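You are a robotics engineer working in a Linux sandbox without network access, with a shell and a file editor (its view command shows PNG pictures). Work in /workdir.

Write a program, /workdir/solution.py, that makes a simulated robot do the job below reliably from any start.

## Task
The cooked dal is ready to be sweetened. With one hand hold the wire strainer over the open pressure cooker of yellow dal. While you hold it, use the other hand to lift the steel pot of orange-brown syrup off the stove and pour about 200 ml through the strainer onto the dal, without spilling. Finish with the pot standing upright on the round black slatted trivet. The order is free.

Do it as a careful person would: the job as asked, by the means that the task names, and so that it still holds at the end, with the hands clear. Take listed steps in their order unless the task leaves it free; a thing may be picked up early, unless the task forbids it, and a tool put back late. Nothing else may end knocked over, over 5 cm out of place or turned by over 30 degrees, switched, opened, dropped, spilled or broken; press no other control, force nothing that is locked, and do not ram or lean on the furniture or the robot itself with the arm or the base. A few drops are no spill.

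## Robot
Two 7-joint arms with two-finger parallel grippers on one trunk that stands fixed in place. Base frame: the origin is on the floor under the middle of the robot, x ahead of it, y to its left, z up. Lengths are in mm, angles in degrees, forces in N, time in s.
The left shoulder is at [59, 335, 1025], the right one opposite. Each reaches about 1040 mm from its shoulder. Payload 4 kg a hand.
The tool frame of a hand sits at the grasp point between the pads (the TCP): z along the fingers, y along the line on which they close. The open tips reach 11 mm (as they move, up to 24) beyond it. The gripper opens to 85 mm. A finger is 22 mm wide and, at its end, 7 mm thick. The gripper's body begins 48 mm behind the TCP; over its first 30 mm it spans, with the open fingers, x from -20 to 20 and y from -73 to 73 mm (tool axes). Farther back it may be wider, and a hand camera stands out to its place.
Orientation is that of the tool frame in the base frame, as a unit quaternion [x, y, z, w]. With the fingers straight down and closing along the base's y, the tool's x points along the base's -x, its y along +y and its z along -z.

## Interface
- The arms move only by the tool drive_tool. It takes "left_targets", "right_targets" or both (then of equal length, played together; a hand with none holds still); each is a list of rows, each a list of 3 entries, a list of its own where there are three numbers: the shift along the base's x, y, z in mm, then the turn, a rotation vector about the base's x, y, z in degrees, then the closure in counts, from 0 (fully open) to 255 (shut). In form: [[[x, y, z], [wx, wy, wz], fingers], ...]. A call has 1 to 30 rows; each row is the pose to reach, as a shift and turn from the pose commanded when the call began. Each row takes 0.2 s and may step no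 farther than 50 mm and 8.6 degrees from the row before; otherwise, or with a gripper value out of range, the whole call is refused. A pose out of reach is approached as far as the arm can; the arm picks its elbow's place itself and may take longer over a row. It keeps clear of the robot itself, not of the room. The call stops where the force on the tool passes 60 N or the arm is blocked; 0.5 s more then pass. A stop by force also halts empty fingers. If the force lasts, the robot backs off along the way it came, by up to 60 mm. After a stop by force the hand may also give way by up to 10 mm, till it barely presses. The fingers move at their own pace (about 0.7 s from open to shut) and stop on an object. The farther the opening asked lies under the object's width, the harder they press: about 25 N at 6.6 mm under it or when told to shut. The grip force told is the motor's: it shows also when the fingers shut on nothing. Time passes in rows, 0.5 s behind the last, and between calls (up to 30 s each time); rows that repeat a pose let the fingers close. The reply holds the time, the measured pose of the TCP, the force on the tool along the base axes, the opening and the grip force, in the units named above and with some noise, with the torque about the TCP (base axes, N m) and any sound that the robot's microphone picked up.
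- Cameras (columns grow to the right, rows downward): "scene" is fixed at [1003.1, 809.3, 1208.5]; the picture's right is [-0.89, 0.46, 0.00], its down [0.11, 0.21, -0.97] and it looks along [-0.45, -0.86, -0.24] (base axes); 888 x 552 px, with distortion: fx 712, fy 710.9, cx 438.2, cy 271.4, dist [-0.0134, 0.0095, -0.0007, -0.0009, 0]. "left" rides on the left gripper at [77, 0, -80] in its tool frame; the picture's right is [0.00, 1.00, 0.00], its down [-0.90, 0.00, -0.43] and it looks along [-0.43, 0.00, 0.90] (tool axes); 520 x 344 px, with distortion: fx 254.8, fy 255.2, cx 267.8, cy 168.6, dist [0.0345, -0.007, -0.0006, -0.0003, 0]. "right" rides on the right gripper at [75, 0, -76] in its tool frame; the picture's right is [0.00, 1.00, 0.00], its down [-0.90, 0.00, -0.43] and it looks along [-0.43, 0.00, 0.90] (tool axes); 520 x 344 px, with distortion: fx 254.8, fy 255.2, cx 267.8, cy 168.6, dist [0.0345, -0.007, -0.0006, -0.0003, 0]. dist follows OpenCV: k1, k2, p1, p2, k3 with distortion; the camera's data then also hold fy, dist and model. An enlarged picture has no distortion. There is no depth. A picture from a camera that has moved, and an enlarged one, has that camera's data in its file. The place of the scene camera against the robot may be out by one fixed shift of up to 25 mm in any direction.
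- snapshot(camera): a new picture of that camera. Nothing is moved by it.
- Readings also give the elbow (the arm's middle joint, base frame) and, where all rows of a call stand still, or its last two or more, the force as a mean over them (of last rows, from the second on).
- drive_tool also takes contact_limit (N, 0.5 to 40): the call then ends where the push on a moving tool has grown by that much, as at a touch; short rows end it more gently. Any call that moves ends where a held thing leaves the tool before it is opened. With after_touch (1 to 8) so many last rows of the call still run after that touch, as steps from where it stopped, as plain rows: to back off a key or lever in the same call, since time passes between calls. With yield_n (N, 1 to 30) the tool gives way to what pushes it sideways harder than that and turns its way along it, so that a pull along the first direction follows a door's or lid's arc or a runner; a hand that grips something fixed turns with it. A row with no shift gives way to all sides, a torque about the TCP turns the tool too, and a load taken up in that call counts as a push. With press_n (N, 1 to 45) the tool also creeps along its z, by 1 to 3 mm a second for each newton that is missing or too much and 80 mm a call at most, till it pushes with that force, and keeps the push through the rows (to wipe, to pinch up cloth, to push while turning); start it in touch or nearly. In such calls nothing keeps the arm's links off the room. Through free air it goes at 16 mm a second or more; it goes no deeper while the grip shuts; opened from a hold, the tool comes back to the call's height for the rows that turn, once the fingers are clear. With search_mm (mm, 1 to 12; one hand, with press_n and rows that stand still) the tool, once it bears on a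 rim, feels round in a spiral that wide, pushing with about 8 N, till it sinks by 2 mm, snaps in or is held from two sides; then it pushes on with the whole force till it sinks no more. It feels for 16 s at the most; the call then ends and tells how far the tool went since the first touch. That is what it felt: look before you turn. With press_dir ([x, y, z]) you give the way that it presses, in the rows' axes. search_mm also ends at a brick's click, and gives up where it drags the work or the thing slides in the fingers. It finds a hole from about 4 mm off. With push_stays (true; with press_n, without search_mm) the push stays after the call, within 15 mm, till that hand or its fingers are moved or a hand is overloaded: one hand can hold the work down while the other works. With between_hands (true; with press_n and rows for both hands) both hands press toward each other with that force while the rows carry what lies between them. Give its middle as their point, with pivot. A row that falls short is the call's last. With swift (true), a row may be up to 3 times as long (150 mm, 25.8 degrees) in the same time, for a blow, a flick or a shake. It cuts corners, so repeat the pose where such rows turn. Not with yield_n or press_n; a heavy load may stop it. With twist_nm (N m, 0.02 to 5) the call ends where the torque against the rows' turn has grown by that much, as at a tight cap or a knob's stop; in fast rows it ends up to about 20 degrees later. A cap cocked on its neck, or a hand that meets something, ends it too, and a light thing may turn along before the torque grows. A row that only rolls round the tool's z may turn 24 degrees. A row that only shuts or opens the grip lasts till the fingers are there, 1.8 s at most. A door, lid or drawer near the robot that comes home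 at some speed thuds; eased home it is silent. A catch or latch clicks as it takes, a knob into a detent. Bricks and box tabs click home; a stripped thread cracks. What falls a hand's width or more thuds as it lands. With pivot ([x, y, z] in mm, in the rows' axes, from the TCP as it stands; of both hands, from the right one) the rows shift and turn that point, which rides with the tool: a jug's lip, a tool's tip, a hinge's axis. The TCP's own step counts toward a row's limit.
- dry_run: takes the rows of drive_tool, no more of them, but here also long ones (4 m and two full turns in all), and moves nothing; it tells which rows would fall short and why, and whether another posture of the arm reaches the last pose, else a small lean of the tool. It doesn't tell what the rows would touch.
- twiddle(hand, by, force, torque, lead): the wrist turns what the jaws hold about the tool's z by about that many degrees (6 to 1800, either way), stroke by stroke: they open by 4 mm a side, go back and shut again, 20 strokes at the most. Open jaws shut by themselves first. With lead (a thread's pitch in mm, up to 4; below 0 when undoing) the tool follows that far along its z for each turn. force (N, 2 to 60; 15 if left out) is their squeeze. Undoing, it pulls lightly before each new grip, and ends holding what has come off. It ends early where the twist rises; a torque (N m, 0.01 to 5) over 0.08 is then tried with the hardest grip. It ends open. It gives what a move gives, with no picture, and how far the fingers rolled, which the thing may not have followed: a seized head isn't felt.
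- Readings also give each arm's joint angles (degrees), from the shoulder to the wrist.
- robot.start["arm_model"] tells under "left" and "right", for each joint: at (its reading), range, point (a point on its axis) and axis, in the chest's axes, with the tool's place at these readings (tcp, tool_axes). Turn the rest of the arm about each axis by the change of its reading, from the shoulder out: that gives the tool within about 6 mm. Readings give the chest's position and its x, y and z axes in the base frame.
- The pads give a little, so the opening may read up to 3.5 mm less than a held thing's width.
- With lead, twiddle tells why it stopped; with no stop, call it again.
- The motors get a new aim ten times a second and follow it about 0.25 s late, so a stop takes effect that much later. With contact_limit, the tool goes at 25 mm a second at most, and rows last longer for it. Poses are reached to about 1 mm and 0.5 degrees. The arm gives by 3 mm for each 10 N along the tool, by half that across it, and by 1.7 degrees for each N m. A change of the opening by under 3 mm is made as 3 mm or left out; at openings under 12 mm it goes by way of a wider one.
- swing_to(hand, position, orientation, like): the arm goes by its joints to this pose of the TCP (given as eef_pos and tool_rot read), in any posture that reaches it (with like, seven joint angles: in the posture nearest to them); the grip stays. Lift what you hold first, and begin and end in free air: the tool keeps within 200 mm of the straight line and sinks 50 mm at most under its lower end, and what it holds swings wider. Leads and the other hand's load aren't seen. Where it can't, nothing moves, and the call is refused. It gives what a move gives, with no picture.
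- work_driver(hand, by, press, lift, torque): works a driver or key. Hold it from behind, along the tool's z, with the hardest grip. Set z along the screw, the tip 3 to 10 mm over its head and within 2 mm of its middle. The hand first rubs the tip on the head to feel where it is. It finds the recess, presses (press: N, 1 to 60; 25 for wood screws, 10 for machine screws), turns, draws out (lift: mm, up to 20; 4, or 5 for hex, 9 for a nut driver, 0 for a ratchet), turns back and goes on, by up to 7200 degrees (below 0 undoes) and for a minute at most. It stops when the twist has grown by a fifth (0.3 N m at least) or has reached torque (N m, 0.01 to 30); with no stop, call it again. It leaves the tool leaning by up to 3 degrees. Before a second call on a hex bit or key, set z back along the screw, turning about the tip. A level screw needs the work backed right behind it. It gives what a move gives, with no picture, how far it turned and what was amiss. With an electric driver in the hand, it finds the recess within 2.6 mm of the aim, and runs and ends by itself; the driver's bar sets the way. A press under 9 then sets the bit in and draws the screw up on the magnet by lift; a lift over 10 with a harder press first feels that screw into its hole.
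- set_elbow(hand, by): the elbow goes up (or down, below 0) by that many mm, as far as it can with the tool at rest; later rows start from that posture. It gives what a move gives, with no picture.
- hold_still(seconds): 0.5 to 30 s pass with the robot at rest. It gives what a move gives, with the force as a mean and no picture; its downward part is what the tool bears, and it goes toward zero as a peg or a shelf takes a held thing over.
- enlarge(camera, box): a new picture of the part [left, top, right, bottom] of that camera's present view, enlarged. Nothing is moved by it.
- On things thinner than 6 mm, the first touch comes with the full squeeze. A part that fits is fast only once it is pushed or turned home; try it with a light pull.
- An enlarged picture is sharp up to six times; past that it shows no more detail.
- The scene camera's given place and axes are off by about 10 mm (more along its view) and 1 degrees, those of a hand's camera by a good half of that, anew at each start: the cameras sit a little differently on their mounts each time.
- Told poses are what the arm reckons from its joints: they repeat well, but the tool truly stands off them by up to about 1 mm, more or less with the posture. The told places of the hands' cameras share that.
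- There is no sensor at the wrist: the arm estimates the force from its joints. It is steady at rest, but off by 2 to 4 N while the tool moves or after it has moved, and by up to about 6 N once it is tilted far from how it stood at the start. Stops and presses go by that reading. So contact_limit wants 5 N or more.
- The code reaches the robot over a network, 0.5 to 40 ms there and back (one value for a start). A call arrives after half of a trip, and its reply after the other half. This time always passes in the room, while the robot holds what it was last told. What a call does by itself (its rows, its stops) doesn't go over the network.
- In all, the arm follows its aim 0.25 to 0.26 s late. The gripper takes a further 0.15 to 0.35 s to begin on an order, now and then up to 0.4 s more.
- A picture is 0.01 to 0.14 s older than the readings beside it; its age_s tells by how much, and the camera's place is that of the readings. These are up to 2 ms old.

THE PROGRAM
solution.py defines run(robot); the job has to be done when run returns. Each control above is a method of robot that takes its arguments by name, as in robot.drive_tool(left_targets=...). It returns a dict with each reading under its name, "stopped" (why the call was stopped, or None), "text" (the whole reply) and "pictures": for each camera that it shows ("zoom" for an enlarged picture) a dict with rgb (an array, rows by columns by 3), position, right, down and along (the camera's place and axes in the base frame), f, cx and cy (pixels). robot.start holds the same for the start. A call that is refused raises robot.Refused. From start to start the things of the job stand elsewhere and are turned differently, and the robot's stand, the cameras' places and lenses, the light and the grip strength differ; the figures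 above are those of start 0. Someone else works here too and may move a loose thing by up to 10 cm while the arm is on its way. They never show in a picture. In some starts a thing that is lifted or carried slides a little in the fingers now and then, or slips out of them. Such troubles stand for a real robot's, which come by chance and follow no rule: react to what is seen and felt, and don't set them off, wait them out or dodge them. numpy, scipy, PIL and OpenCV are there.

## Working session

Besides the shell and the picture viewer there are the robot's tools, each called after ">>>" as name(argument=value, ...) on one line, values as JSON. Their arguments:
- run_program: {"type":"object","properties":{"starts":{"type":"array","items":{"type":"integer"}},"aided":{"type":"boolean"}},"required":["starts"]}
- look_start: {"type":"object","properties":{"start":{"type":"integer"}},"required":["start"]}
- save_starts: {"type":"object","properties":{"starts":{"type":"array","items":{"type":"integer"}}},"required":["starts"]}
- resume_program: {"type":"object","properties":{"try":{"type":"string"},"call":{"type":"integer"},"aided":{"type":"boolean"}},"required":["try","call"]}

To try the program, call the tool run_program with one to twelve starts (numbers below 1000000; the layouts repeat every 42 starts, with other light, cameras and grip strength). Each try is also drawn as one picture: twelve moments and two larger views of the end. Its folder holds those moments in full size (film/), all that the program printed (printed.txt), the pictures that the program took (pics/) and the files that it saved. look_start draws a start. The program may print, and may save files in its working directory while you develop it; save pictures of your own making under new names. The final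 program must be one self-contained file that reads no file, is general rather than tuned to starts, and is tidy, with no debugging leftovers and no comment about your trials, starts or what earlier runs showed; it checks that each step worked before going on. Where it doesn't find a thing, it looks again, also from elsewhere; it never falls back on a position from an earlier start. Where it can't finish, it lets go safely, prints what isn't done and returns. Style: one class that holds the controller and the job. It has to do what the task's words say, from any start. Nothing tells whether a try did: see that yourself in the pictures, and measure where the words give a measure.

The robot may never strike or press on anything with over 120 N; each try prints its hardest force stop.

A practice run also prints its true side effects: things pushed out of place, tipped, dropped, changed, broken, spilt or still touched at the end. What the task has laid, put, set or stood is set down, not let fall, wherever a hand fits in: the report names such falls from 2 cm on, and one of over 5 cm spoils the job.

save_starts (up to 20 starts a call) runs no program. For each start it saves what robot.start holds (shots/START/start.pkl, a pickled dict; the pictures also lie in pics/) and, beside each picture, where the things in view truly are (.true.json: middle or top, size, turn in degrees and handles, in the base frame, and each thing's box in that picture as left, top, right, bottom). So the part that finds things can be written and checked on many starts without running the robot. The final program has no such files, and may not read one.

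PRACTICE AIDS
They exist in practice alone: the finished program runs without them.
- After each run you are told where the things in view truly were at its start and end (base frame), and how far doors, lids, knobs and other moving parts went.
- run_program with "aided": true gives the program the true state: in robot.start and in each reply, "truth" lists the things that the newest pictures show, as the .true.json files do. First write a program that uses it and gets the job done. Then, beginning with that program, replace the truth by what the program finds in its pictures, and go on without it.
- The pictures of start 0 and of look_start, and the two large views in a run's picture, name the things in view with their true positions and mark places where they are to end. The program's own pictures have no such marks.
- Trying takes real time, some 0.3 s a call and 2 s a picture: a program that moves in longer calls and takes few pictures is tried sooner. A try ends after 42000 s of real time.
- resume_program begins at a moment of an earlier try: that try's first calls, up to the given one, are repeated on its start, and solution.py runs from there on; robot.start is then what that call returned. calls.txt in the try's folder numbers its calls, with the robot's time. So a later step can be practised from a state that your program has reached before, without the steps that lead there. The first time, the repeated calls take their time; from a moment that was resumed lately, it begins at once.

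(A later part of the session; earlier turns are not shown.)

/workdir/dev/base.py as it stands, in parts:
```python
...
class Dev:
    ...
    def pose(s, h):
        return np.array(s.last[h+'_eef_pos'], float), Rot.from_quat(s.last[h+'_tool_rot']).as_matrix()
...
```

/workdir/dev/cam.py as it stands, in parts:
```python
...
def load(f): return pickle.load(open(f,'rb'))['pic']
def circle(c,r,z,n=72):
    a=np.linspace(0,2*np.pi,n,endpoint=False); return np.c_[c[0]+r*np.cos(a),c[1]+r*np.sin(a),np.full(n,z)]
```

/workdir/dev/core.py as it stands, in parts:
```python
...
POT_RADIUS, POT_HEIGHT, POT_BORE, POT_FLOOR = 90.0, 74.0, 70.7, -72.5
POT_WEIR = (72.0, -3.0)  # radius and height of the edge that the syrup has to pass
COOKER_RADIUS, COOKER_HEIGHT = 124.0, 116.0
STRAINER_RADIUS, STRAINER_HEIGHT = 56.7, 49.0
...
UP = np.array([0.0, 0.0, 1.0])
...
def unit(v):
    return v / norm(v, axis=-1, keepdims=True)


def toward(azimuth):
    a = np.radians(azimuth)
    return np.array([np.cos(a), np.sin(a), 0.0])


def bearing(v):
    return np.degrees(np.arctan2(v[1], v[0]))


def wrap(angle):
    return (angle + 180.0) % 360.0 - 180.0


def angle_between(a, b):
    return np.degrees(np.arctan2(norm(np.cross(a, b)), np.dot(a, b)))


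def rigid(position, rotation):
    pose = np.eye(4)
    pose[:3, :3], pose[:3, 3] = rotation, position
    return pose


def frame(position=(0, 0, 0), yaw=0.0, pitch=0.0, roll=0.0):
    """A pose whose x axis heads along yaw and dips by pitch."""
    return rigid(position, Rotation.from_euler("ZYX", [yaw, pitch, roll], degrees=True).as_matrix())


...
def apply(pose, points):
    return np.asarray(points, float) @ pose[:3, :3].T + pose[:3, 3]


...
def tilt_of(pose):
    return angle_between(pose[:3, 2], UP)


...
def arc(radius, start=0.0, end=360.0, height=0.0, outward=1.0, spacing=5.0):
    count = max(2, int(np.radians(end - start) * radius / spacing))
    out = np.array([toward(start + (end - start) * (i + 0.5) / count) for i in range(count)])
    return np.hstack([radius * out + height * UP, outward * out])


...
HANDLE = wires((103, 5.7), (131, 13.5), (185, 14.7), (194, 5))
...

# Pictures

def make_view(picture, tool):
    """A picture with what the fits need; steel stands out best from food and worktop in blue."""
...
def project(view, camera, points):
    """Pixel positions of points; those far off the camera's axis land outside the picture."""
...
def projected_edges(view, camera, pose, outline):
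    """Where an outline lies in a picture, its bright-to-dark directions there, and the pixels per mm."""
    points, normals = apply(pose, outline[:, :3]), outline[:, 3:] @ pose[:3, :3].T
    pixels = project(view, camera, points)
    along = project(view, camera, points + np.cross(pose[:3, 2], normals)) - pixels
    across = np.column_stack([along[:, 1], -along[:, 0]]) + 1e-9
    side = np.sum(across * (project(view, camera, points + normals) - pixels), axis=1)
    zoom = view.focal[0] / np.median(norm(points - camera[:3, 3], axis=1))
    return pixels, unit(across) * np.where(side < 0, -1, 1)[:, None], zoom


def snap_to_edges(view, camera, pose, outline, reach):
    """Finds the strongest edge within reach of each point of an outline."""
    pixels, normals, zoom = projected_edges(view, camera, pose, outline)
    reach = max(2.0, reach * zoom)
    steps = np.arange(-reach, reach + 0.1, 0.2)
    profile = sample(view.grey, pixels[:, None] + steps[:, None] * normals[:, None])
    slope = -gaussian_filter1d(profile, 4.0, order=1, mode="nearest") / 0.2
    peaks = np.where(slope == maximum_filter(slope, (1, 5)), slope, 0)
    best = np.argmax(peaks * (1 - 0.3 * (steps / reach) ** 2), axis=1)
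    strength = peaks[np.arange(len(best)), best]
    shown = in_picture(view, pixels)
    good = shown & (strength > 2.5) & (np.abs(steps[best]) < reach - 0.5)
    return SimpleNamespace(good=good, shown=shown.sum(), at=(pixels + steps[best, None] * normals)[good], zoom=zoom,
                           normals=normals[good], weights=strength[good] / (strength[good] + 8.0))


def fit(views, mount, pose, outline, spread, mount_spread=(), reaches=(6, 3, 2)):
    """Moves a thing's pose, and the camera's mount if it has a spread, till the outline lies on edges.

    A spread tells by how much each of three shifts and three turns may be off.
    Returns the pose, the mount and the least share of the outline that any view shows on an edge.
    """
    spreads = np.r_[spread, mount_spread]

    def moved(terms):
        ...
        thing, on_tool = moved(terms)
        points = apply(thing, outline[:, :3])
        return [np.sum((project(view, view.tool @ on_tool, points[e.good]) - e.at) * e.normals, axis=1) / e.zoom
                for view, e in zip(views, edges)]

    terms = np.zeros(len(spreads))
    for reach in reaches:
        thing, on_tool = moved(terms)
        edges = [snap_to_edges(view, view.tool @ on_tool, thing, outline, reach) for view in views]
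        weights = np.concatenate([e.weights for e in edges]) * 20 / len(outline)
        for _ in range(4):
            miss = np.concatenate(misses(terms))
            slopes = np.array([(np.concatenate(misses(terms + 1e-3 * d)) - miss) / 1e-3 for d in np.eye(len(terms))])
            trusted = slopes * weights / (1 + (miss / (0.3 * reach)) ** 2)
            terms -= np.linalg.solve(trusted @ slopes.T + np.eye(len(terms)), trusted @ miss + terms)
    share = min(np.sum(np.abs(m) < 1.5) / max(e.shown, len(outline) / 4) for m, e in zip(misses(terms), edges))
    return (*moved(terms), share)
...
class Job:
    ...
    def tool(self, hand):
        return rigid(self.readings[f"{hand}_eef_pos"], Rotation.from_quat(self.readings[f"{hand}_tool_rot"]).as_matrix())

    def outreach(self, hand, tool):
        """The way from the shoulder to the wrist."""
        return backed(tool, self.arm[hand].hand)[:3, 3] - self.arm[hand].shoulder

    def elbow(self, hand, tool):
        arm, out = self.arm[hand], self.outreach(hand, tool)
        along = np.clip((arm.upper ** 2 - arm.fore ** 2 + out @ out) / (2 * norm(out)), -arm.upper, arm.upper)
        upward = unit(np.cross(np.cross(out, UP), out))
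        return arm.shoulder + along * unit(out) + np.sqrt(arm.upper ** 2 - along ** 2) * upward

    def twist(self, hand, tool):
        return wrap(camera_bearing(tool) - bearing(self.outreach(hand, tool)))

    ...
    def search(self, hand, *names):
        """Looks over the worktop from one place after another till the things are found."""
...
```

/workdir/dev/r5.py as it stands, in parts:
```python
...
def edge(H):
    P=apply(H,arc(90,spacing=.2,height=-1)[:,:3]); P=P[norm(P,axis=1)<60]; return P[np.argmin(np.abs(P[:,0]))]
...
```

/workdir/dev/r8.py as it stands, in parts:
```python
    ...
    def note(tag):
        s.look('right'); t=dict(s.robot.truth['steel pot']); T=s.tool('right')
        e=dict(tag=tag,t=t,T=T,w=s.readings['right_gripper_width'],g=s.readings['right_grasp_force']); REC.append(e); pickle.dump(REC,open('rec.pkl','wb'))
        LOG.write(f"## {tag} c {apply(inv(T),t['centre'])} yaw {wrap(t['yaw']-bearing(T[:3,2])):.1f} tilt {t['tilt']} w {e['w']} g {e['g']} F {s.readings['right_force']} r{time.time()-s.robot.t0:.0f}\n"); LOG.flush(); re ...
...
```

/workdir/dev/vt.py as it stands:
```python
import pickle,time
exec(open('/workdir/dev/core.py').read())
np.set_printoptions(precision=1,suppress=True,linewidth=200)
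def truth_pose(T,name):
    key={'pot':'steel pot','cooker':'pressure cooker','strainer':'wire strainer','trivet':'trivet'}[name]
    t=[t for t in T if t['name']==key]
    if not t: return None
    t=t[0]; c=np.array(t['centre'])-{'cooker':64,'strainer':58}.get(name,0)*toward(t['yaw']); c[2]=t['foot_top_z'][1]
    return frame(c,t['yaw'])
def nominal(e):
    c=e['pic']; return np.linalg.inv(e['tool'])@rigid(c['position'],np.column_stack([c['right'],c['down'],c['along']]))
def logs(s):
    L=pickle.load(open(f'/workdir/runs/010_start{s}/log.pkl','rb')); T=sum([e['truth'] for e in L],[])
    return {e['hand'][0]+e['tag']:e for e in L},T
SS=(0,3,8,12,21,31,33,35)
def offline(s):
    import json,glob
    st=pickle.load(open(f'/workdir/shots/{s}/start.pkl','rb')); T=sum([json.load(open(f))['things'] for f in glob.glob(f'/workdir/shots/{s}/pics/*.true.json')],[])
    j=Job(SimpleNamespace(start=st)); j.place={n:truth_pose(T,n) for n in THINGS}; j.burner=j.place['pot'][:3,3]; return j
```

View /workdir/runs/019_start4/film.png

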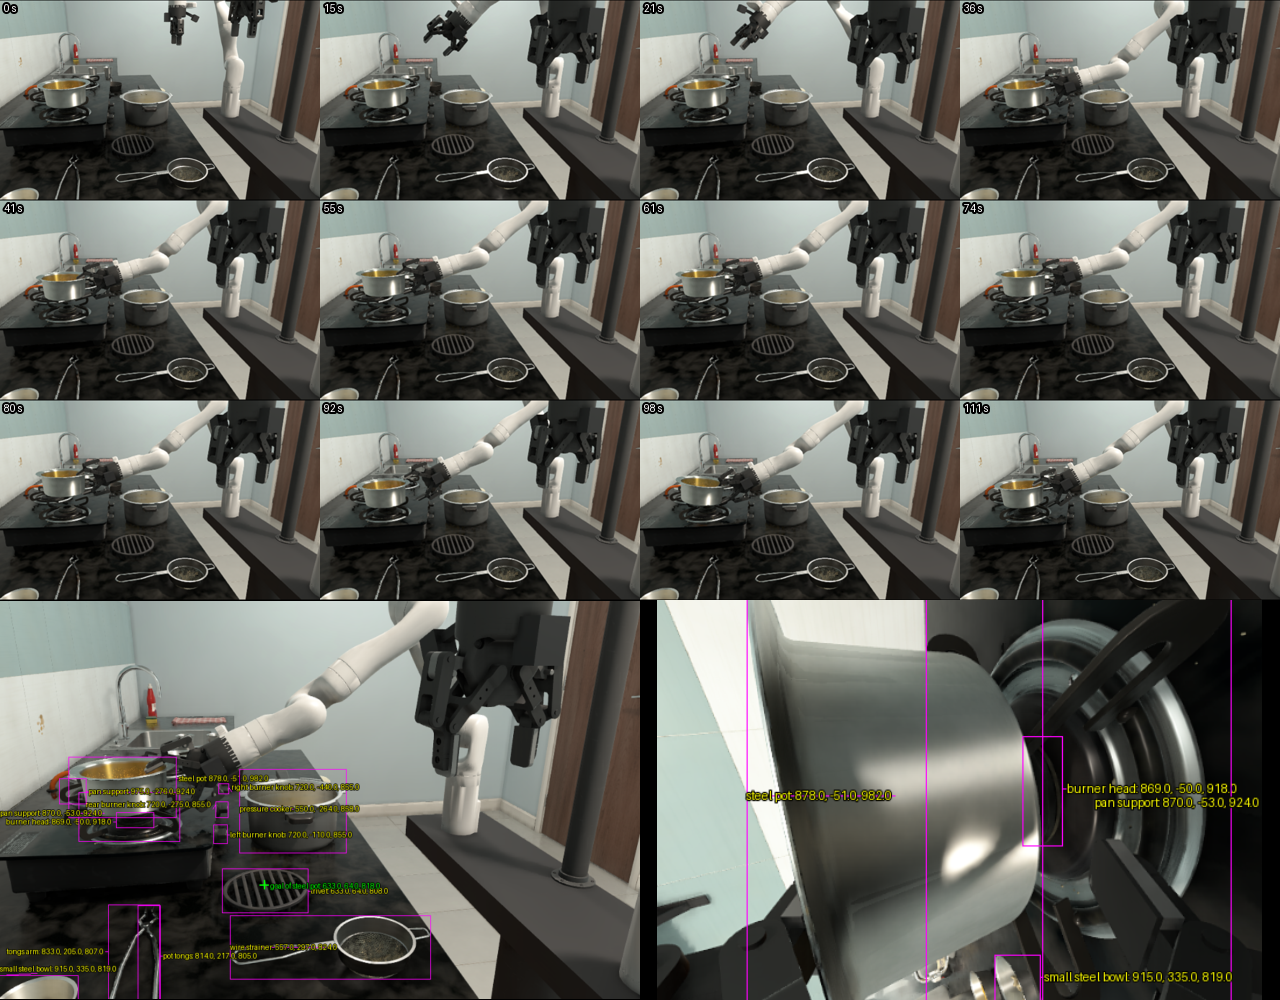

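```bash
cd /workdir && grep -l blocked runs/01[3-6]*/trace.txt; sed -n '58,72p' runs/014_start0/trace.txt | cut -c1-190; grep -E 'pot' runs/014_start0/log.txt | sed -n '1,14p' | cut -c1-170; for d in runs/01[3-6]_*; do echo -n "$(basename $d): "; grep -E ' r .*(lift_off|exp>move>drive)' $d/trace.txt | head -1 | grep -oE 'p\[.*F\[[^]]*\] ?.{0,12}'; done 2>/dev/null | grep 'p\['
```

```text
runs/014_start0/trace.txt
runs/014_start27/trace.txt
runs/014_start39/trace.txt
runs/015_start24/trace.txt
runs/015_start3/trace.txt
runs/015_start32/trace.txt
runs/016_start5/trace.txt
58 drive r take_pot>take>pass_by>move>drive n26 t108.6 real15.5 p[ 845.4  -27.7 1055.7] q[ 32  50  21  44  -9  45 -53] w55.1 g0.0 F[-0.3 -3.4  3.2] 
59 snaps r f>take_pot>take>look>look n0 t0.0 real2.4 p[0] q[0] wNone gNone F[0] 
60 drive r f>take_pot>take>move>drive n4 t110.8 real6.3 p[ 858.   -26.5 1041.2] q[ 31  52  21  43  -9  43 -53] w55.1 g0.1 F[ 0.9 -3.9  3. ] 
61 drive r f>take_pot>take>feel_toward>drive n6 t113.2 real6.5 p[ 890.3  -21.3 1008.6] q[ 29  60  20  32 -10  47 -54] w55.1 g0.1 F[-2.  -1.9  2.1] 
62 snaps r f>take_pot>take>look>look n0 t0.0 real1.9 p[0] q[0] wNone gNone F[0] 
63 drive r work>f>take_pot>take>set_fingers n4 t115.4 real80.9 p[ 890.1  -21.2 1008.8] q[ 29  60  21  30 -10  48 -54] w16.4 g25.0 F[-1.1 -3.2  3.1] 
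64 drive r work>f>take_pot>lift_off>drive n9 t118.2 real189.4 p[ 878.1  -25.8 1012.1] q[ 29  59  21  32  -9  50 -54] w16.4 g24.7 F[-2.1 -5.  -3.4] stopped in row 9 (right hand): the arm was 
65 drive l line_up>make_way>pass_by>move>drive n7 t120.3 real214.2 p[578.  -15.2 987.8] q[  26   34    7   77  -33   58 -106] w13.5 g24.5 F[-1.7 -0.7 -1.3] 
66 drive r stand_back>lift_to>pass_by>move>drive n4 t121.7 real117.7 p[ 874.6  -27.6 1015.6] q[ 29  60  21  29  -9  54 -53] w16.4 g24.6 F[-0.5 -4.  -5.6] 
67 drive r stand_back>lift_to>pass_by>move>drive n4 t123.5 real137.0 p[ 876.2  -26.1 1015.1] q[ 29  60  21  29  -8  54 -54] w16.4 g24.6 F[-0.7 -5.7 -2.5] stopped in row 4 (right hand): the a
68 drive l line_up>make_way>pass_by>move>drive n4 t125.0 real100.4 p[577.9 -15.2 988.4] q[  26   34    7   76  -33   58 -106] w13.5 g24.9 F[-0.5 -0.9 -1. ] 
69 drive r stand_back>lift_to>pass_by>move>drive n4 t126.3 real93.2 p[ 866.8  -29.2 1017.5] q[ 29  59  21  28  -8  57 -54] w16.4 g24.8 F[ 1.9 -2.9 -4.1] 
70 drive r stand_back>lift_to>pass_by>move>drive n4 t128.1 real116.5 p[ 869.8  -29.7 1016.3] q[ 29  59  21  28  -8  56 -54] w16.4 g24.3 F[-1.8 -3.2 -2.5] stopped in row 4 (right hand): the a
71 drive l line_up>make_way>pass_by>move>drive n4 t129.6 real86.3 p[578.1 -15.2 988. ] q[  26   34    7   76  -33   58 -106] w13.5 g25.0 F[-0.4 -0.3 -0.2] 
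72 drive r stand_back>lift_to>pass_by>move>drive n4 t130.9 real26.6 p[ 861.7  -33.3 1018.9] q[ 29  59  21  28  -8  58 -53] w16.4 g25.0 F[-0.6 -1.9 -4.8] 
[13 t25 r64] cal | pot err [-1.1 -0.5  1.1] yaw 0 tilt 0.1/0
[40 t68 r178] TROUBLE f>take_pot>make_way>lift_to>pass_by>move>drive>check_loads the strainer slipped out of the fingers
[59 t109 r297] still True 0.78 | pot err [-1.1 -0.9  1.4] yaw 0 tilt 0.1/0
[62 t113 r312] still True 0.81 | pot err [-1.2 -0.9  1. ] yaw 0 tilt 0.1/0
[64 t118 r582] TROUBLE f>take_pot>lift_off>drive the right arm was stopped in row 9 (right hand): the arm was blocked; the commanded pose is now the measured one
013_start20: p[ 586.7 -542.2 1020.1] q[-79  63 -91  81  36  62   5] w15.2 g36.8 F[ -0.9   0.  -10. ] 
014_start0: p[ 878.1  -25.8 1012.1] q[ 29  59  21  32  -9  50 -54] w16.4 g24.7 F[-2.1 -5.  -3.4] stopped in r
014_start2: p[ 827.3  -76.1 1037.7] q[ 31  45  22  57 -11  38 -48] w16.4 g32.8 F[ 2.2 -0.7 -9.2] 
014_start20: p[ 823.4 -122.7 1037.7] q[  2  47 -39  60  57  47 -86] w15.2 g36.9 F[  0.7   0.3 -10.8] 
014_start27: p[ 879.9  -26.8 1010.7] q[ 27  57  12  38   0  43 -55] w16.8 g35.2 F[-0.1  0.3 -8.5] 
014_start3: p[ 774.5 -123.6 1039.4] q[  3  39 -31  73  51  39 -87] w16.0 g39.0 F[-1.4  2.5 -7.9] 
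014_start34: p[ 826.9  -75.5 1037.2] q[ 29  45  17  57  -4  38 -52] w16.0 g19.9 F[-0.4  0.8 -9.8] 
014_start39: p[ 876.   -26.1 1013.7] q[ 30  58  25  34 -13  50 -52] w16.5 g23.4 F[-0.9  0.  -6.6] stopped in r
014_start6: p[ 830.1  -27.5 1040.7] q[ 32  48  20  50  -8  42 -50] w16.7 g27.6 F[-0.3 -0.5 -6.9] 
015_start10: p[ 770.    -8.4 1029.8] q[ 29  50  10  39  -3  64 -68] w16.5 g42.4 F[  3.9   0.6 -10.8] 
015_start12: p[ 773.8   -5.8 1026.2] q[ 33  53  25  34 -17  69 -62] w15.6 g40.8 F[-0.3  0.3 -9. ] 
015_start14: p[ 784.6  -16.  1029.8] q[ 34  48  20  46 -10  55 -54] w15.2 g39.2 F[ 1.4  0.4 -9.2] 
015_start15: p[ 796.8  -22.1 1032.7] q[ 36  44  22  60 -11  36 -48] w16.8 g40.1 F[ 0.5 -0.3 -8.1] 
015_start24: p[ 797.6  -21.5 1030.4] q[ 35  44  19  58  -6  38 -48] w16.4 g20.8 F[  0.5   1.6 -10.2] 
015_start3: p[ 748.3  -75.8 1027.2] q[   6   50  -44   46   38   69 -106] w15.2 g38.8 F[ 0.6  2.1 -8.4] 
015_start32: p[ 749.7  -31.6 1029.7] q[ 32  47  24  46 -22  65 -80] w14.7 g41.8 F[-0.6  0.7 -9.2] 
015_start37: p[ 748.9  -76.4 1023.1] q[ 32  48  33  46 -28  70 -77] w16.1 g37.4 F[-0.1 -0.1 -9.1] 
016_start10: p[ 785.6  -16.6 1028.7] q[ 30  48   9  46   1  54 -59] w14.8 g41.6 F[ 3.3  1.6 -8.6] 
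016_start12: p[ 798.   -19.1 1025.9] q[ 36  46  22  56 -11  42 -46] w15.6 g40.7 F[ 0.7 -1.6 -8.9] 
016_start14: p[ 771.4   -7.7 1028.3] q[ 32  52  20  34 -13  69 -64] w15.5 g39.1 F[ 2.2  0.4 -9.3] 
016_start15: p[ 774.    -7.2 1027. ] q[ 31  53  18  32 -11  70 -65] w15.6 g39.1 F[ 0.9  0.4 -7.8] 
016_start2: p[ 835.   -65.5 1026.6] q[ 29  52  21  40 -10  55 -52] w14.8 g33.0 F[ 2.6 -0.5 -8.7] 
016_start20: p[ 827.4 -111.9 1027.3] q[  7  54 -41  42  49  63 -78] w16.0 g37.0 F[  0.1  -0.3 -10.6] 
016_start24: p[ 772.2   -6.7 1027.7] q[ 32  53  22  33 -14  69 -64] w15.5 g21.2 F[ -0.2   1.3 -10.6] 
016_start3: p[ 766.8 -101.5 1026.8] q[  7  48 -36  49  38  65 -85] w14.8 g38.9 F[ 0.5  2.  -8.5] 
016_start32: p[ 768.9  -54.6 1026.3] q[ 32  49  28  43 -19  65 -60] w14.7 g41.6 F[-0.1  0.5 -9.2] 
016_start37: p[ 777.8 -112.3 1028.7] q[ 36  43  34  60 -22  49 -46] w15.2 g41.6 F[-0.3  2.9 -9. ] 
016_start4: p[ 830.2 -112.9 1023.6] q[ 12  53 -23  39  31  61 -68] w15.9 g23.3 F[-0.5 -0.3 -9. ] 
016_start5: p[ 827.6 -109.6 1028.3] q[ 15  50 -13  42  22  57 -68] w15.5 g21.8 F[ 0.3  1.  -7.5] 
```

```bash
cd /workdir && cat > dev/k1.py <<'E'
exec(open('/workdir/dev/vt.py').read())
import re,glob,sys
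sys.path.insert(0,'dev'); from kin import fk
j=offline(0); M=j.robot.start['arm_model']
def roll(j,hand,tool):
    f=unit(j.arm[hand].shoulder+j.outreach(hand,tool)-j.elbow(hand,tool)); z,y=tool[:3,2],tool[:3,1]
    b=unit(np.cross(z,f)); return np.degrees(np.arctan2(-np.cross(b,y)@z,b@y)),angle_between(f,z)
rows=[]
for f in glob.glob('runs/01[346]*/trace.txt'):
    for l in open(f):
        m=re.search(r'^(\d+) drive (.) (\S+) .* q\[([^]]*)\]',l)
        if not m: continue
        h='left' if m[2]=='l' else 'right'; q=np.array(m[4].split(),float); p,R,pts,_=fk(M[h],q); T=rigid(p,R)
        r,b=roll(j,h,T); t=j.arm[h].sense*q[6]
        rows.append((h,f[5:-10],m[1],m[3][-40:],q,wrap(j.twist(h,T)-t),wrap(r-t),b,norm(pts[3]-j.elbow(h,T))))
for h in ('left','right'):
    a=np.array([r[5:] for r in rows if r[0]==h]); print(h,len(a),'approx',np.percentile(np.abs(a[:,0]),[50,90,99]),'exact',np.percentile(np.abs(a[:,1]),[50,90,99]),'elbow off',np.percentile(a[:,3],[50,90,99]))
for r in rows:
    if r[0]=='left' and (abs(r[4][6])>168 or r[4][5]>113): print(r[1],r[2],r[3],r[4].astype(int),np.round(r[5:]))
E
python3 dev/k1.py | cut -c1-170 | head -50
```

```text
left 684 approx [18.2 43.3 63.8] exact [17.  48.3 80.7] elbow off [101.7 270.5 408.5]
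right 402 approx [  7.1  39.7 106. ] exact [ 10.4  42.3 132. ] elbow off [ 38.1 146.5 290. ]
014_start6 75 rise>lift_to>pass_by>move>drive [  1  49 -24  29   2 118 -31] [-11.  -6. 119.  36.]
014_start6 76 _away>f>return_strainer>rise>set_fingers [  1  49 -24  29   2 118 -31] [-11.  -6. 119.  36.]
014_start3 31 take_strainer>take>pass_by>move>drive [-11  48 -39  48  18 114 -24] [-16. -15. 112.  82.]
014_start3 73 rise>lift_to>pass_by>move>drive [ -1  48 -10  44   1 117 -12] [ -4.  -3. 117.  22.]
014_start3 74 rise>lift_to>pass_by>move>drive [ -1  47 -10  44   1 117 -12] [ -4.  -3. 117.  22.]
014_start3 75 rise>lift_to>pass_by>move>drive [ -1  47 -10  44   1 118 -12] [ -4.  -3. 118.  22.]
014_start3 77 rise>lift_to>pass_by>move>drive [ -2  47 -13  44   3 118 -14] [ -5.  -4. 118.  28.]
014_start3 78 rise>lift_to>pass_by>move>drive [ -2  46 -13  44   2 118 -14] [ -6.  -4. 118.  28.]
014_start3 79 rise>lift_to>pass_by>move>drive [ -2  46 -13  44   2 117 -14] [ -6.  -4. 117.  28.]
014_start3 81 rise>lift_to>pass_by>move>drive [ -1  45  -9  44   0 117 -12] [ -4.  -3. 117.  20.]
014_start3 82 rise>lift_to>pass_by>move>drive [ -1  45  -9  44   0 117 -12] [ -4.  -3. 117.  20.]
014_start3 83 rise>lift_to>pass_by>move>drive [ -1  45  -9  44   0 118 -12] [ -4.  -3. 118.  20.]
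014_start3 85 rise>lift_to>pass_by>move>drive [ -3  45 -14  44   3 118 -14] [ -6.  -5. 118.  29.]
014_start3 86 t_pot_down>watch_trivet>rise>set_fingers [ -3  45 -14  44   3 118 -14] [ -6.  -5. 118.  29.]
016_start3 31 take_strainer>take>pass_by>move>drive [-11  48 -39  49  18 114 -24] [-16. -15. 112.  83.]
016_start3 53 _run_module_as_main>_run_code>exp>both [-49  41 -37  55  30 114  17] [-12. -14. 109.  81.]
016_start3 59 _run_module_as_main>_run_code>exp>both [-50  41 -38  55  30 114  17] [-12. -14. 109.  83.]
016_start3 65 _run_module_as_main>_run_code>exp>both [-50  41 -39  55  31 114  16] [-13. -14. 108.  85.]
016_start3 71 _run_module_as_main>_run_code>exp>both [-50  41 -38  56  30 114  17] [-13. -14. 109.  84.]
016_start3 77 _run_module_as_main>_run_code>exp>both [-50  41 -38  55  31 114  17] [-12. -14. 109.  83.]
016_start3 83 _run_module_as_main>_run_code>exp>both [-50  41 -38  56  31 114  17] [-12. -14. 108.  84.]
016_start3 89 _run_module_as_main>_run_code>exp>both [-50  41 -39  56  31 115  16] [-13. -14. 109.  86.]
016_start3 95 _run_module_as_main>_run_code>exp>both [-50  41 -39  55  31 115  16] [-12. -14. 109.  85.]
016_start3 101 _run_module_as_main>_run_code>exp>both [-50  41 -38  56  31 114  17] [-12. -14. 108.  84.]
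016_start3 107 _run_module_as_main>_run_code>exp>both [-50  41 -39  55  31 114  16] [-13. -14. 108.  85.]
014_start39 35 rise>lift_to>pass_by>move>drive [ 27  45 -38  43  42 117  43] [ -7. -12. 111.  72.]
014_start39 36 take_strainer>find>find>rise>set_fingers [ 27  45 -38  43  42 117  43] [ -7. -12. 111.  72.]
014_start39 39 take_strainer>take>pass_by>move>drive [ 42  54 -17  30  31 118  42] [  1.  -5. 117.  29.]
016_start2 41 take_strainer>take>pass_by>move>drive [ 48  54   8  32  20 118  51] [ 10.   2. 120.  10.]
016_start2 45 rise>lift_to>pass_by>move>drive [ 56  51  35  35   3 118  61] [ 20.  11. 122.  50.]
016_start2 46 take_strainer>find>find>rise>set_fingers [ 56  51  35  35   3 118  61] [ 20.  11. 122.  50.]
016_start2 49 take_strainer>take>pass_by>move>drive [ 55  55  35  33   1 116  59] [ 18.  10. 119.  48.]
016_start4 31 take_strainer>take>pass_by>move>drive [  2  50  -4  35   0 117  -6] [ -1.  -1. 117.  10.]
016_start4 39 rise>lift_to>pass_by>move>drive [  2  50   1  36  -3 117  -5] [  0.   1. 117.   2.]
016_start4 40 rise>lift_to>pass_by>move>drive [  2  50   1  36  -3 118  -5] [  0.   1. 118.   2.]
016_start4 41 rise>lift_to>pass_by>move>drive [  2  49   1  37  -3 117  -5] [  0.   1. 117.   2.]
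016_start4 43 rise>lift_to>pass_by>move>drive [  2  48   1  37  -3 117  -6] [  0.   1. 117.   2.]
016_start4 44 rise>lift_to>pass_by>move>drive [  2  48   1  37  -3 117  -6] [  0.   1. 117.   2.]
016_start4 45 rise>lift_to>pass_by>move>drive [  2  47   1  37  -3 117  -5] [  0.   1. 117.   2.]
014_start2 41 take_pot>make_way>pass_by>move>drive [  -2   69 -107   70   74  113  175] [-46. -46.  78. 305.]
014_start34 41 take_pot>make_way>pass_by>move>drive [  -1   91 -143   87   98  117  175] [-61. -74.  55. 461.]
014_start34 50 line_up>make_way>pass_by>move>drive [  -1   87 -135   84   95  109  175] [-58. -71.  54. 433.]
014_start34 51 line_up>make_way>pass_by>move>drive [  -3   83 -127   83   90  102  175] [-56. -69.  53. 410.]
014_start34 52 line_up>make_way>pass_by>move>drive [  -2   83 -127   82   90  102  176] [-56. -68.  54. 407.]
014_start34 53 line_up>make_way>pass_by>move>drive [  -2   83 -126   82   90  102  175] [-56. -67.  54. 405.]
014_start34 54 line_up>make_way>pass_by>move>drive [   1   85 -130   81   94  106  175] [-55. -66.  54. 411.]
014_start34 55 line_up>make_way>pass_by>move>drive [   1   85 -130   80   94  106  175] [-54. -65.  55. 407.]
014_start34 56 line_up>make_way>pass_by>move>drive [   1   85 -130   80   94  106  175] [-54. -65.  55. 407.]
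```

```bash
cd /workdir && cat > dev/k2.py <<'E'
exec(open('/workdir/dev/vt.py').read())
import os
for s in range(40):
    if not os.path.exists(f'shots/{s}'): continue
    try: j=offline(s)
    except Exception as e: print(s,'?',e); continue
    f=lambda n:'   ---' if j.place[n] is None else f"{j.place[n][0,3]:4.0f},{j.place[n][1,3]:4.0f}"+(f" y{bearing(j.place[n][:3,0]):4.0f}" if n in('strainer','cooker') else '')
    print(f'{s:2d}','P',f('pot'),'C',f('cooker'),'S',f('strainer'),'T',f('trivet'))
E
python3 dev/k2.py
```

```text
 0 P  919,  50 C  593,-234 y  97 S  512, 330 y -95 T  695, 188
 1 P  919,   0 C  600,-150 y -90 S  516, 259 y  96 T  671, 285
 2 P  869,   0 C  550,-150 y -90 S  460, 140 y -90 T  636, 253
 3 P  819, -50 C  465,-388 y -92 S  420, 276 y   4 T  588,  87
 4 P  869, -50 C  550,-200 y -90 S  499, 294 y   3 T  633,  64
 5 P  869, -50 C  550,-200 y -90 S  460,  90 y -90 T  642, 251
 6 P  869,  50 C  550,-100 y -90 S  511, 170 y  13 T  503, 364
 7 P  869,  50 C  562,-185 y -82 S  460, 190 y -90 T  635, 145
 8 P  919, -50 C  630,-317 y-122 S  479, 186 y  86 T  674, 290
 9 P  869,   0 C  550,-150 y -90 S  460, 140 y -90 T  511, 342
10 P  819,  50 C  542,-205 y  96 S  464, 190 y  -1 T  497, 377
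11 P  869,   0 C  607,-145 y -84 S  427, 157 y  80 T  635, 271
12 P  819,  50 C  559,-247 y-104 S  399, 124 y  85 T  591, 182
13 P  919,   0 C  542,-247 y -93 S  525, 184 y -90 T  687, 322
14 P  819,  50 C  500,-100 y -90 S  410, 190 y -90 T  592, 321
15 P  819,  50 C  500,-100 y -90 S  410, 190 y -90 T  580, 189
16 P  919,   0 C  575,-130 y-101 S  507, 280 y  96 T  670, 150
17 P  869,   0 C  542,-222 y  97 S  463, 163 y  90 T  636, 297
18 P  869,   0 C  586,-251 y -76 S  460, 140 y -90 T  632, 264
19 P  869, -50 C  550,-200 y -90 S  460,  90 y -90 T  632, 188
20 P  869, -50 C  568,-388 y-122 S  427, 189 y  86 T  535, -62
21 P  869,  50 C  550,-100 y -90 S  490, 384 y  16 T  515, 172
22 P  869,   0 C  550,-150 y -90 S  461, 106 y   0 T  620, 277
23 P  869,   0 C  550,-150 y -90 S  460, 140 y -90 T  617, 305
24 P  819,  50 C  500,-100 y -90 S  410, 190 y -90 T  577, 162
25 P  869,   0 C  550,-150 y -90 S  460, 140 y -90 T  642, 361
26 P  869,   0 C  550,-150 y -90 S  460, 140 y -90 T  550, 332
27 P  919,  50 C  600,-100 y -90 S  510, 190 y -90 T  691, 182
28 P  919,   0 C  600,-150 y -90 S  510, 140 y -90 T  676, 214
29 P  869, -50 C  550,-200 y -90 S  451,  66 y  86 T  629,  45
30 P  869,   0 C  475,-247 y -89 S  460, 140 y -90 T  632, 291
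31 P  869,  50 C  575,-190 y -85 S  625, 205 y -89 T  526, 404
32 P  819,   0 C  519,-281 y-122 S  410, 140 y -90 T  593, 197
33 P  869, -50 C  602,-200 y -91 S  562, 103 y 169 T  560, 305
34 P  869,   0 C  556,-313 y -86 S  525, -21 y 135 T  635, 302
35 P  869,  50 C  545,-196 y-101 S  532, 160 y   9 T  577, 395
36 P  869, -50 C  529,-295 y -64 S  465, 241 y  88 T  624, 183
37 P  819, -50 C  500,-200 y -90 S  401,  60 y  88 T  580, 261
38 P  919,  50 C  600,-100 y -90 S  510, 190 y -90 T  685, 179
39 P  919,  50 C  603,-242 y -89 S  510, 190 y -90 T  681, 381
```

```bash
cd /workdir && cp dev/core.py dev/core_v2.py && python3 - <<'E'
s=open('dev/core.py').read()
s=s.replace('''    points, normals = apply(pose, outline[:, :3]), outline[:, 3:] @ pose[:3, :3].T
    pixels = project(view, camera, points)
    along = project(view, camera, points + np.cross(pose[:3, 2], normals)) - pixels
''','''    points, normals = apply(pose, outline[:, :3]), outline[:, 3:] @ pose[:3, :3].T
    pixels = project(view, camera, points)
    along = project(view, camera, points + np.cross(pose[:3, 2], normals) + outline[:, 5:] * normals) - pixels
''')
s=s.replace('''def snap_to_edges(view, camera, pose, outline, reach):''','''def snap_to_edges(view, camera, pose, outline, reach, signed):''')
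s=s.replace('''    peaks = np.where(slope == maximum''','''    slope = slope if signed else np.abs(slope)
    peaks = np.where(slope == maximum''')
s=s.replace("reaches=(6, 3, 2)):","reaches=(6, 3, 2), signed=True):").replace("thing, outline, reach) for view","thing, outline, reach, signed) for view")
s=s.replace('''# Pictures
''','''def side_outline(eye):
    """The pot's silhouette for an eye beside it; an upright direction marks an upright edge."""
    facing, away = bearing(eye), norm(eye[:2])
    parts = []
    for height in np.arange(-14.0, -64.0, -2.0):
        radius = np.interp(height, *POT_WALL)
        parts += [[*(radius * toward(facing + s * np.degrees(np.arccos(radius / away))) + height * UP), *UP] for s in (1, -1)]
    return np.vstack([parts, arc(POT_RADIUS, facing - 80, facing + 80, -0.8), arc(BASE[0], facing - 45, facing + 45, BASE[1], spacing=3.0)])


# Pictures
''')
s=s.replace("POT_WEIR =","POT_WALL = ((-64.0, -14.0), (69.0, 72.0)); BASE=(66.0,-72.0)\nPOT_WEIR =")
open('dev/core.py','w').write(s)
E
cat > dev/s1.py <<'E'
exec(open('/workdir/dev/vt.py').read())
import sys,glob
ims=[]
for f in sys.argv[1:]:
    f=glob.glob('/workdir/runs/'+f)[0]; e=pickle.load(open(f,'rb')); v=make_view(e['pic'],e['tool']); cam=e['tool']@e['mount']
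    P=e['tool']@e['held']['pot'] if 'pot' in e['held'] else e['place']['pot']
    O=side_outline(apply(inv(P),cam[:3,3])); im=cv2.resize(v.rgb,None,fx=2,fy=2,interpolation=cv2.INTER_CUBIC)
    for u in project(v,cam,apply(P,O[:,:3])): cv2.circle(im,tuple(np.rint(u*2+.5).astype(int).tolist()),1,(255,0,0),-1)
    ims.append(im[:,200:900])
cv2.imwrite('/workdir/dev/o.png',np.hstack(ims)[...,::-1])
E
python3 dev/s1.py '019_start24/v016*' '019_start24/v021*' '019_start5/v021*'
```

```text
(no output)
```

View /workdir/dev/o.png

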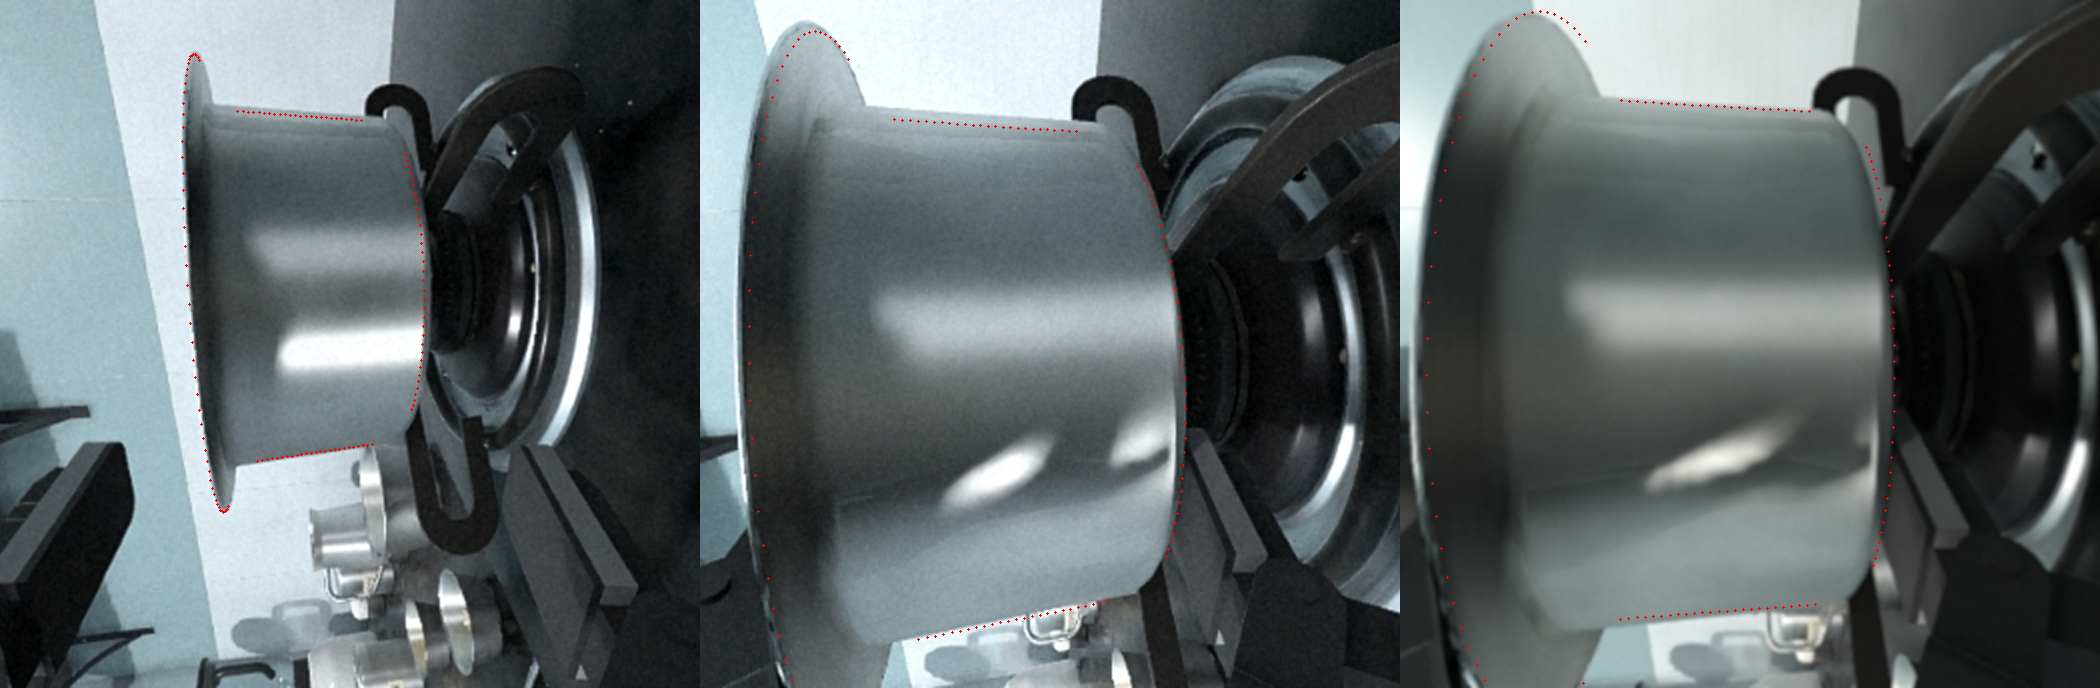

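```bash
cd /workdir && cat > dev/s2.py <<'E'
exec(open('/workdir/dev/vt.py').read())
import sys,glob
E=[]
for s in (24,5,4):
    for f in sorted(glob.glob(f'runs/019_start{s}/v*note.pkl')):
        e=pickle.load(open(f,'rb')); e['v']=make_view(e['pic'],e['tool']); e['f']=f[14:-11]; E.append(e)
def one(e,P):
    cam=e['tool']@e['mount']
    for reaches in ((6,3),(2,1.5)):
        O=side_outline(apply(inv(P),cam[:3,3]))
        P,_,sh=fit([e['v']],e['mount'],P,O,(6,6,6,6,6,0),reaches=reaches,signed=False)
    return P,sh,O
def res(e,P,O):
    cam=e['tool']@e['mount']; v=e['v']; ed=snap_to_edges(v,cam,P,O,1.5,False); pix=project(v,cam,apply(P,O[:,:3]))
    out=project(v,cam,apply(P,O[:,:3]+O[:,:3]*(1,1,0)/70))-pix
    r=np.full(len(O),np.nan); r[ed.good]=np.sum((ed.at-pix[ed.good])*ed.normals,1)/np.sum(out[ed.good]*ed.normals,1); return r
for it in range(4):
    R=[];prev=None
    for e in E:
        P=e['tool']@e['held']['pot'] if 'pot' in e['held'] else e['place']['pot']
        if 'pot' in e['held'] and prev is not None: P=e['tool']@prev
        P,sh,O=one(e,P); prev=inv(e['tool'])@P if 'pot' in e['held'] else None
        t=[t for t in e['truth'] if t['name']=='steel pot'][0]; e['o']=(P,sh,t)
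        if sh>.7:
            r=res(e,P,O); w=O[:,5]==1; z=O[:,2]
            R.append([np.nanmedian(r[m]) for m in (w&(z>-35),w&(z<-42),~w&(z>-5),~w&(z<-60))])
    m=np.nanmedian(R,0); print(np.round(m,2),POT_WALL,BASE)
    POT_WALL=(POT_WALL[0],(POT_WALL[1][0]+1.5*m[1],POT_WALL[1][1]+1.5*m[0])); BASE=(BASE[0]+2*m[3],BASE[1])
for e in E:
    P,sh,t=e['o']; Z=frame(yaw=-8)[:3,:3]@P[:3,2]
    print(e['f'],f'{sh:.2f}','fwd %.1f side %.1f'%tuple(np.degrees(Z[:2])),'true',t['tilt'],apply(P,(0,0,-37))-t['centre'],e['width'])
E
python3 dev/s2.py 2>/dev/null | awk 'NR<=4 || NR%2==0'
```

```text
[ 0.   0.2 -0.1 -0.1] ((-64.0, -14.0), (69.0, 72.0)) (66.0, -72.0)
[ 0.   0.  -0.1 -0. ] ((-64.0, -14.0), (np.float64(69.23942202743648), np.float64(72.03162434857175))) (np.float64(65.8170300952455), -72.0)
[ 0.   0.  -0.1  0. ] ((-64.0, -14.0), (np.float64(69.26573155304324), np.float64(72.08362719869876))) (np.float64(65.79469315246753), -72.0)
[ 0.   0.  -0.1  0. ] ((-64.0, -14.0), (np.float64(69.27981330991004), np.float64(72.13814419430634))) (np.float64(65.8782773855083), -72.0)
24/v021 0.98 fwd 0.6 side -0.2 true 0 [-2.  -1.   0.2] 70.1
24/v026 0.97 fwd 0.1 side -0.6 true 0 [-2.2 -1.2  0.6] 70.1
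24/v030 0.97 fwd 0.9 side -0.8 true 1 [-2.8 -1.9  0.2] 70.1
24/v034 0.96 fwd 2.3 side -0.5 true 3 [-1.9 -1.5  0.7] 70.4
24/v038 0.97 fwd 3.0 side -0.5 true 3 [-2.5 -1.1  0.5] 70.4
24/v042 0.97 fwd 2.3 side -0.7 true 3 [-2.2 -1.4  0.4] 70.4
24/v046 0.99 fwd 2.8 side -1.1 true 3 [-1.6 -1.3 -0.1] 70.4
24/v054 0.99 fwd 0.0 side -0.1 true 0 [-2.8 -1.9  0.1] 85.2
24/v061 0.98 fwd -0.2 side 0.3 true 0 [-2.2 -1.5 -1.2] 72.8
24/v066 0.62 fwd -0.4 side -1.4 true 15 [-7.  -3.5 18.8] 81.5
5/v021 0.99 fwd 0.2 side 0.7 true 0 [-2.  -1.1 -0.9] 72.7
5/v026 0.99 fwd -0.8 side -0.5 true 0 [-2.6 -1.8  0.4] 72.7
5/v030 1.00 fwd 0.3 side 0.0 true 0 [-1.9 -1.8 -0.2] 72.7
5/v034 0.99 fwd -0.2 side -0.3 true 0 [-1.7 -1.3 -0.1] 72.7
5/v038 1.00 fwd 0.0 side -0.2 true 0 [-2.1 -1.4 -0. ] 72.7
5/v042 1.00 fwd 0.2 side 0.2 true 0 [-2.3 -1.6 -0.1] 72.7
5/v046 0.99 fwd 0.1 side -0.1 true 0 [-1.7 -1.2 -0.3] 72.7
5/v054 0.99 fwd 0.1 side 0.1 true 0 [-2.4 -1.2 -0.4] 85.3
5/v061 1.00 fwd -1.0 side -0.4 true 0 [-2.2 -1.8  1.4] 68.0
5/v066 0.98 fwd -2.5 side -0.9 true 2 [-1.8 -1.3  1.7] 65.2
5/v070 1.00 fwd -2.5 side -0.8 true 2 [-2.  -1.6  1.3] 65.2
5/v074 0.99 fwd -5.5 side 0.1 true 5 [-2.5 -1.5  1.6] 61.9
5/v078 0.98 fwd -9.0 side 1.1 true 8 [-1.9 -1.7  2.1] 59.0
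5/v082 0.98 fwd -7.8 side 1.3 true 7 [-2.8 -1.4  1.3] 59.8
4/v021 1.00 fwd -1.4 side -0.4 true 1 [ 0.2 -1.4 -0.2] 68.1
4/v026 1.00 fwd -1.9 side -0.5 true 2 [-0.2 -1.2  0.1] 68.1
4/v030 0.98 fwd -1.1 side -0.5 true 1 [ 0.5 -1.3  0.1] 68.1
4/v034 1.00 fwd -1.7 side -0.5 true 1 [ 0.  -1.  -0.2] 68.1
4/v038 0.99 fwd -1.2 side -0.3 true 1 [ 0.7 -1.1  0.5] 68.1
4/v042 0.98 fwd -1.2 side -0.6 true 1 [ 0.5 -1.6  0.4] 68.1
4/v046 0.99 fwd -1.2 side -0.4 true 1 [ 0.3 -1.1  0.2] 68.1
4/v054 0.97 fwd -0.5 side 0.2 true 0 [-0.4 -1.3  0.5] 85.1
4/v061 0.69 fwd 1.4 side -0.1 true 10 [ -9.8  -1.2 -11.9] 51.4
4/v066 0.73 fwd 0.9 side 0.1 true 11 [ -7.2  -1.9 -12.4] 51.4
```

```bash
cd /workdir && cat > dev/s3.py <<'E'
exec(open('/workdir/dev/vt.py').read())
import sys,glob
RING=np.vstack([arc(STRAINER_RADIUS,a,a+85,-0.5) for a in (25,250)])
def seat(v,mount,H,outline,spread):
    pivot=frame(inv(H)[:3,3]); O=outline-np.r_[pivot[:3,3],0,0,0]; best=(0.45,None)
    for a in (0,5,10,-5,15,20):
        P,_,sh=fit([v],mount,v.tool@H@pivot@frame(pitch=-a),O,spread,reaches=(6,3,2))
        if sh>best[0]+0.05: best=sh,inv(v.tool)@P@inv(pivot)
        if sh>0.85: break
    return best
ims=[]
for s in (2,3,5,10,15,24,32,37,20):
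    fs=sorted(glob.glob(f'runs/016_start{s}/v*_l_note.pkl')); out={}
    for nm,O,sp in (('handle',HANDLE,(1.5,.7,1,1.5,10,1)),('h+ring',np.vstack([HANDLE,RING]),(1.5,.7,1,1.5,10,1))):
        H=None; o=[]; last=None
        for f in fs:
            e=pickle.load(open(f,'rb')); t=[t for t in e['truth'] if t['name']=='wire strainer'][0]
            if t['tilt']==last or 'strainer' not in e['held']: continue
            last=t['tilt']; v=make_view(e['pic'],e['tool'])
            if H is None: H=e['held']['strainer']
            sh,H2=seat(v,e['mount'],H,O,sp)
            if H2 is not None: H=H2
            P=e['tool']@H; o.append(f"{tilt_of(P):.0f}/{t['tilt']}({sh:.2f})")
        print(s,nm,' '.join(o))
    if fs and len(ims)<6:
        im=cv2.resize(v.rgb,None,fx=1.25,fy=1.25)
        for u in project(v,e['tool']@e['mount'],apply(P,O[:,:3])): cv2.circle(im,tuple(np.rint(u*1.25).astype(int).tolist()),1,(255,0,0),-1)
        ims.append(im)
cv2.imwrite('/workdir/dev/o.png',np.vstack([np.hstack(ims[:3]),np.hstack(ims[3:])])[...,::-1])
E
python3 dev/s3.py 2>&1 | cut -c1-200
```

```text
2 handle 
2 h+ring 
3 handle 6/14(0.75) 8/16(0.81) 15/20(0.76) 16/21(0.84)
3 h+ring 9/14(0.64) 9/16(0.67) 26/20(0.54) 25/21(0.63)
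5 handle 7/7(0.86) 2/3(0.86)
5 h+ring 7/7(0.63) 2/3(0.57)
10 handle 1/0(0.86) 2/3(0.91) 3/4(0.84) 7/8(0.84) 10/11(0.80) 14/15(0.77) 17/17(0.84)
10 h+ring 1/0(0.65) 2/3(0.62) 2/4(0.57) 6/8(0.62) 10/11(0.55) 10/15(0.45) 16/17(0.53)
15 handle 1/0(1.00) 2/4(0.92) 5/6(0.95) 5/7(1.00) 7/9(0.98)
15 h+ring 1/0(0.79) 2/4(0.68) 5/6(0.68) 5/7(0.70) 7/9(0.64)
24 handle 3/3(1.00) 7/7(1.00) 13/14(0.89)
24 h+ring 3/3(0.77) 7/7(0.77) 12/14(0.66)
32 handle 12/12(0.98) 11/11(0.98) 10/9(0.96) 8/7(0.94) 6/6(0.96) 6/5(0.94)
32 h+ring 12/12(0.78) 12/11(0.75) 10/9(0.71) 8/7(0.71) 6/6(0.65) 6/5(0.65)
37 handle 2/2(0.92) 3/3(0.83) 7/6(0.90) 14/13(0.85) 28/24(0.80) 28/23(0.84)
37 h+ring 2/2(0.68) 5/3(0.70) 7/6(0.78) 11/13(0.88) 23/24(0.80) 23/23(0.84)
20 handle 11/14(0.92) 7/9(0.92) 7/10(0.88) 6/9(0.92) 6/10(0.92) 5/7(0.92)
20 h+ring 12/14(0.72) 7/9(0.81) 7/10(0.77) 7/9(0.82) 8/10(0.85) 6/7(0.83)
```

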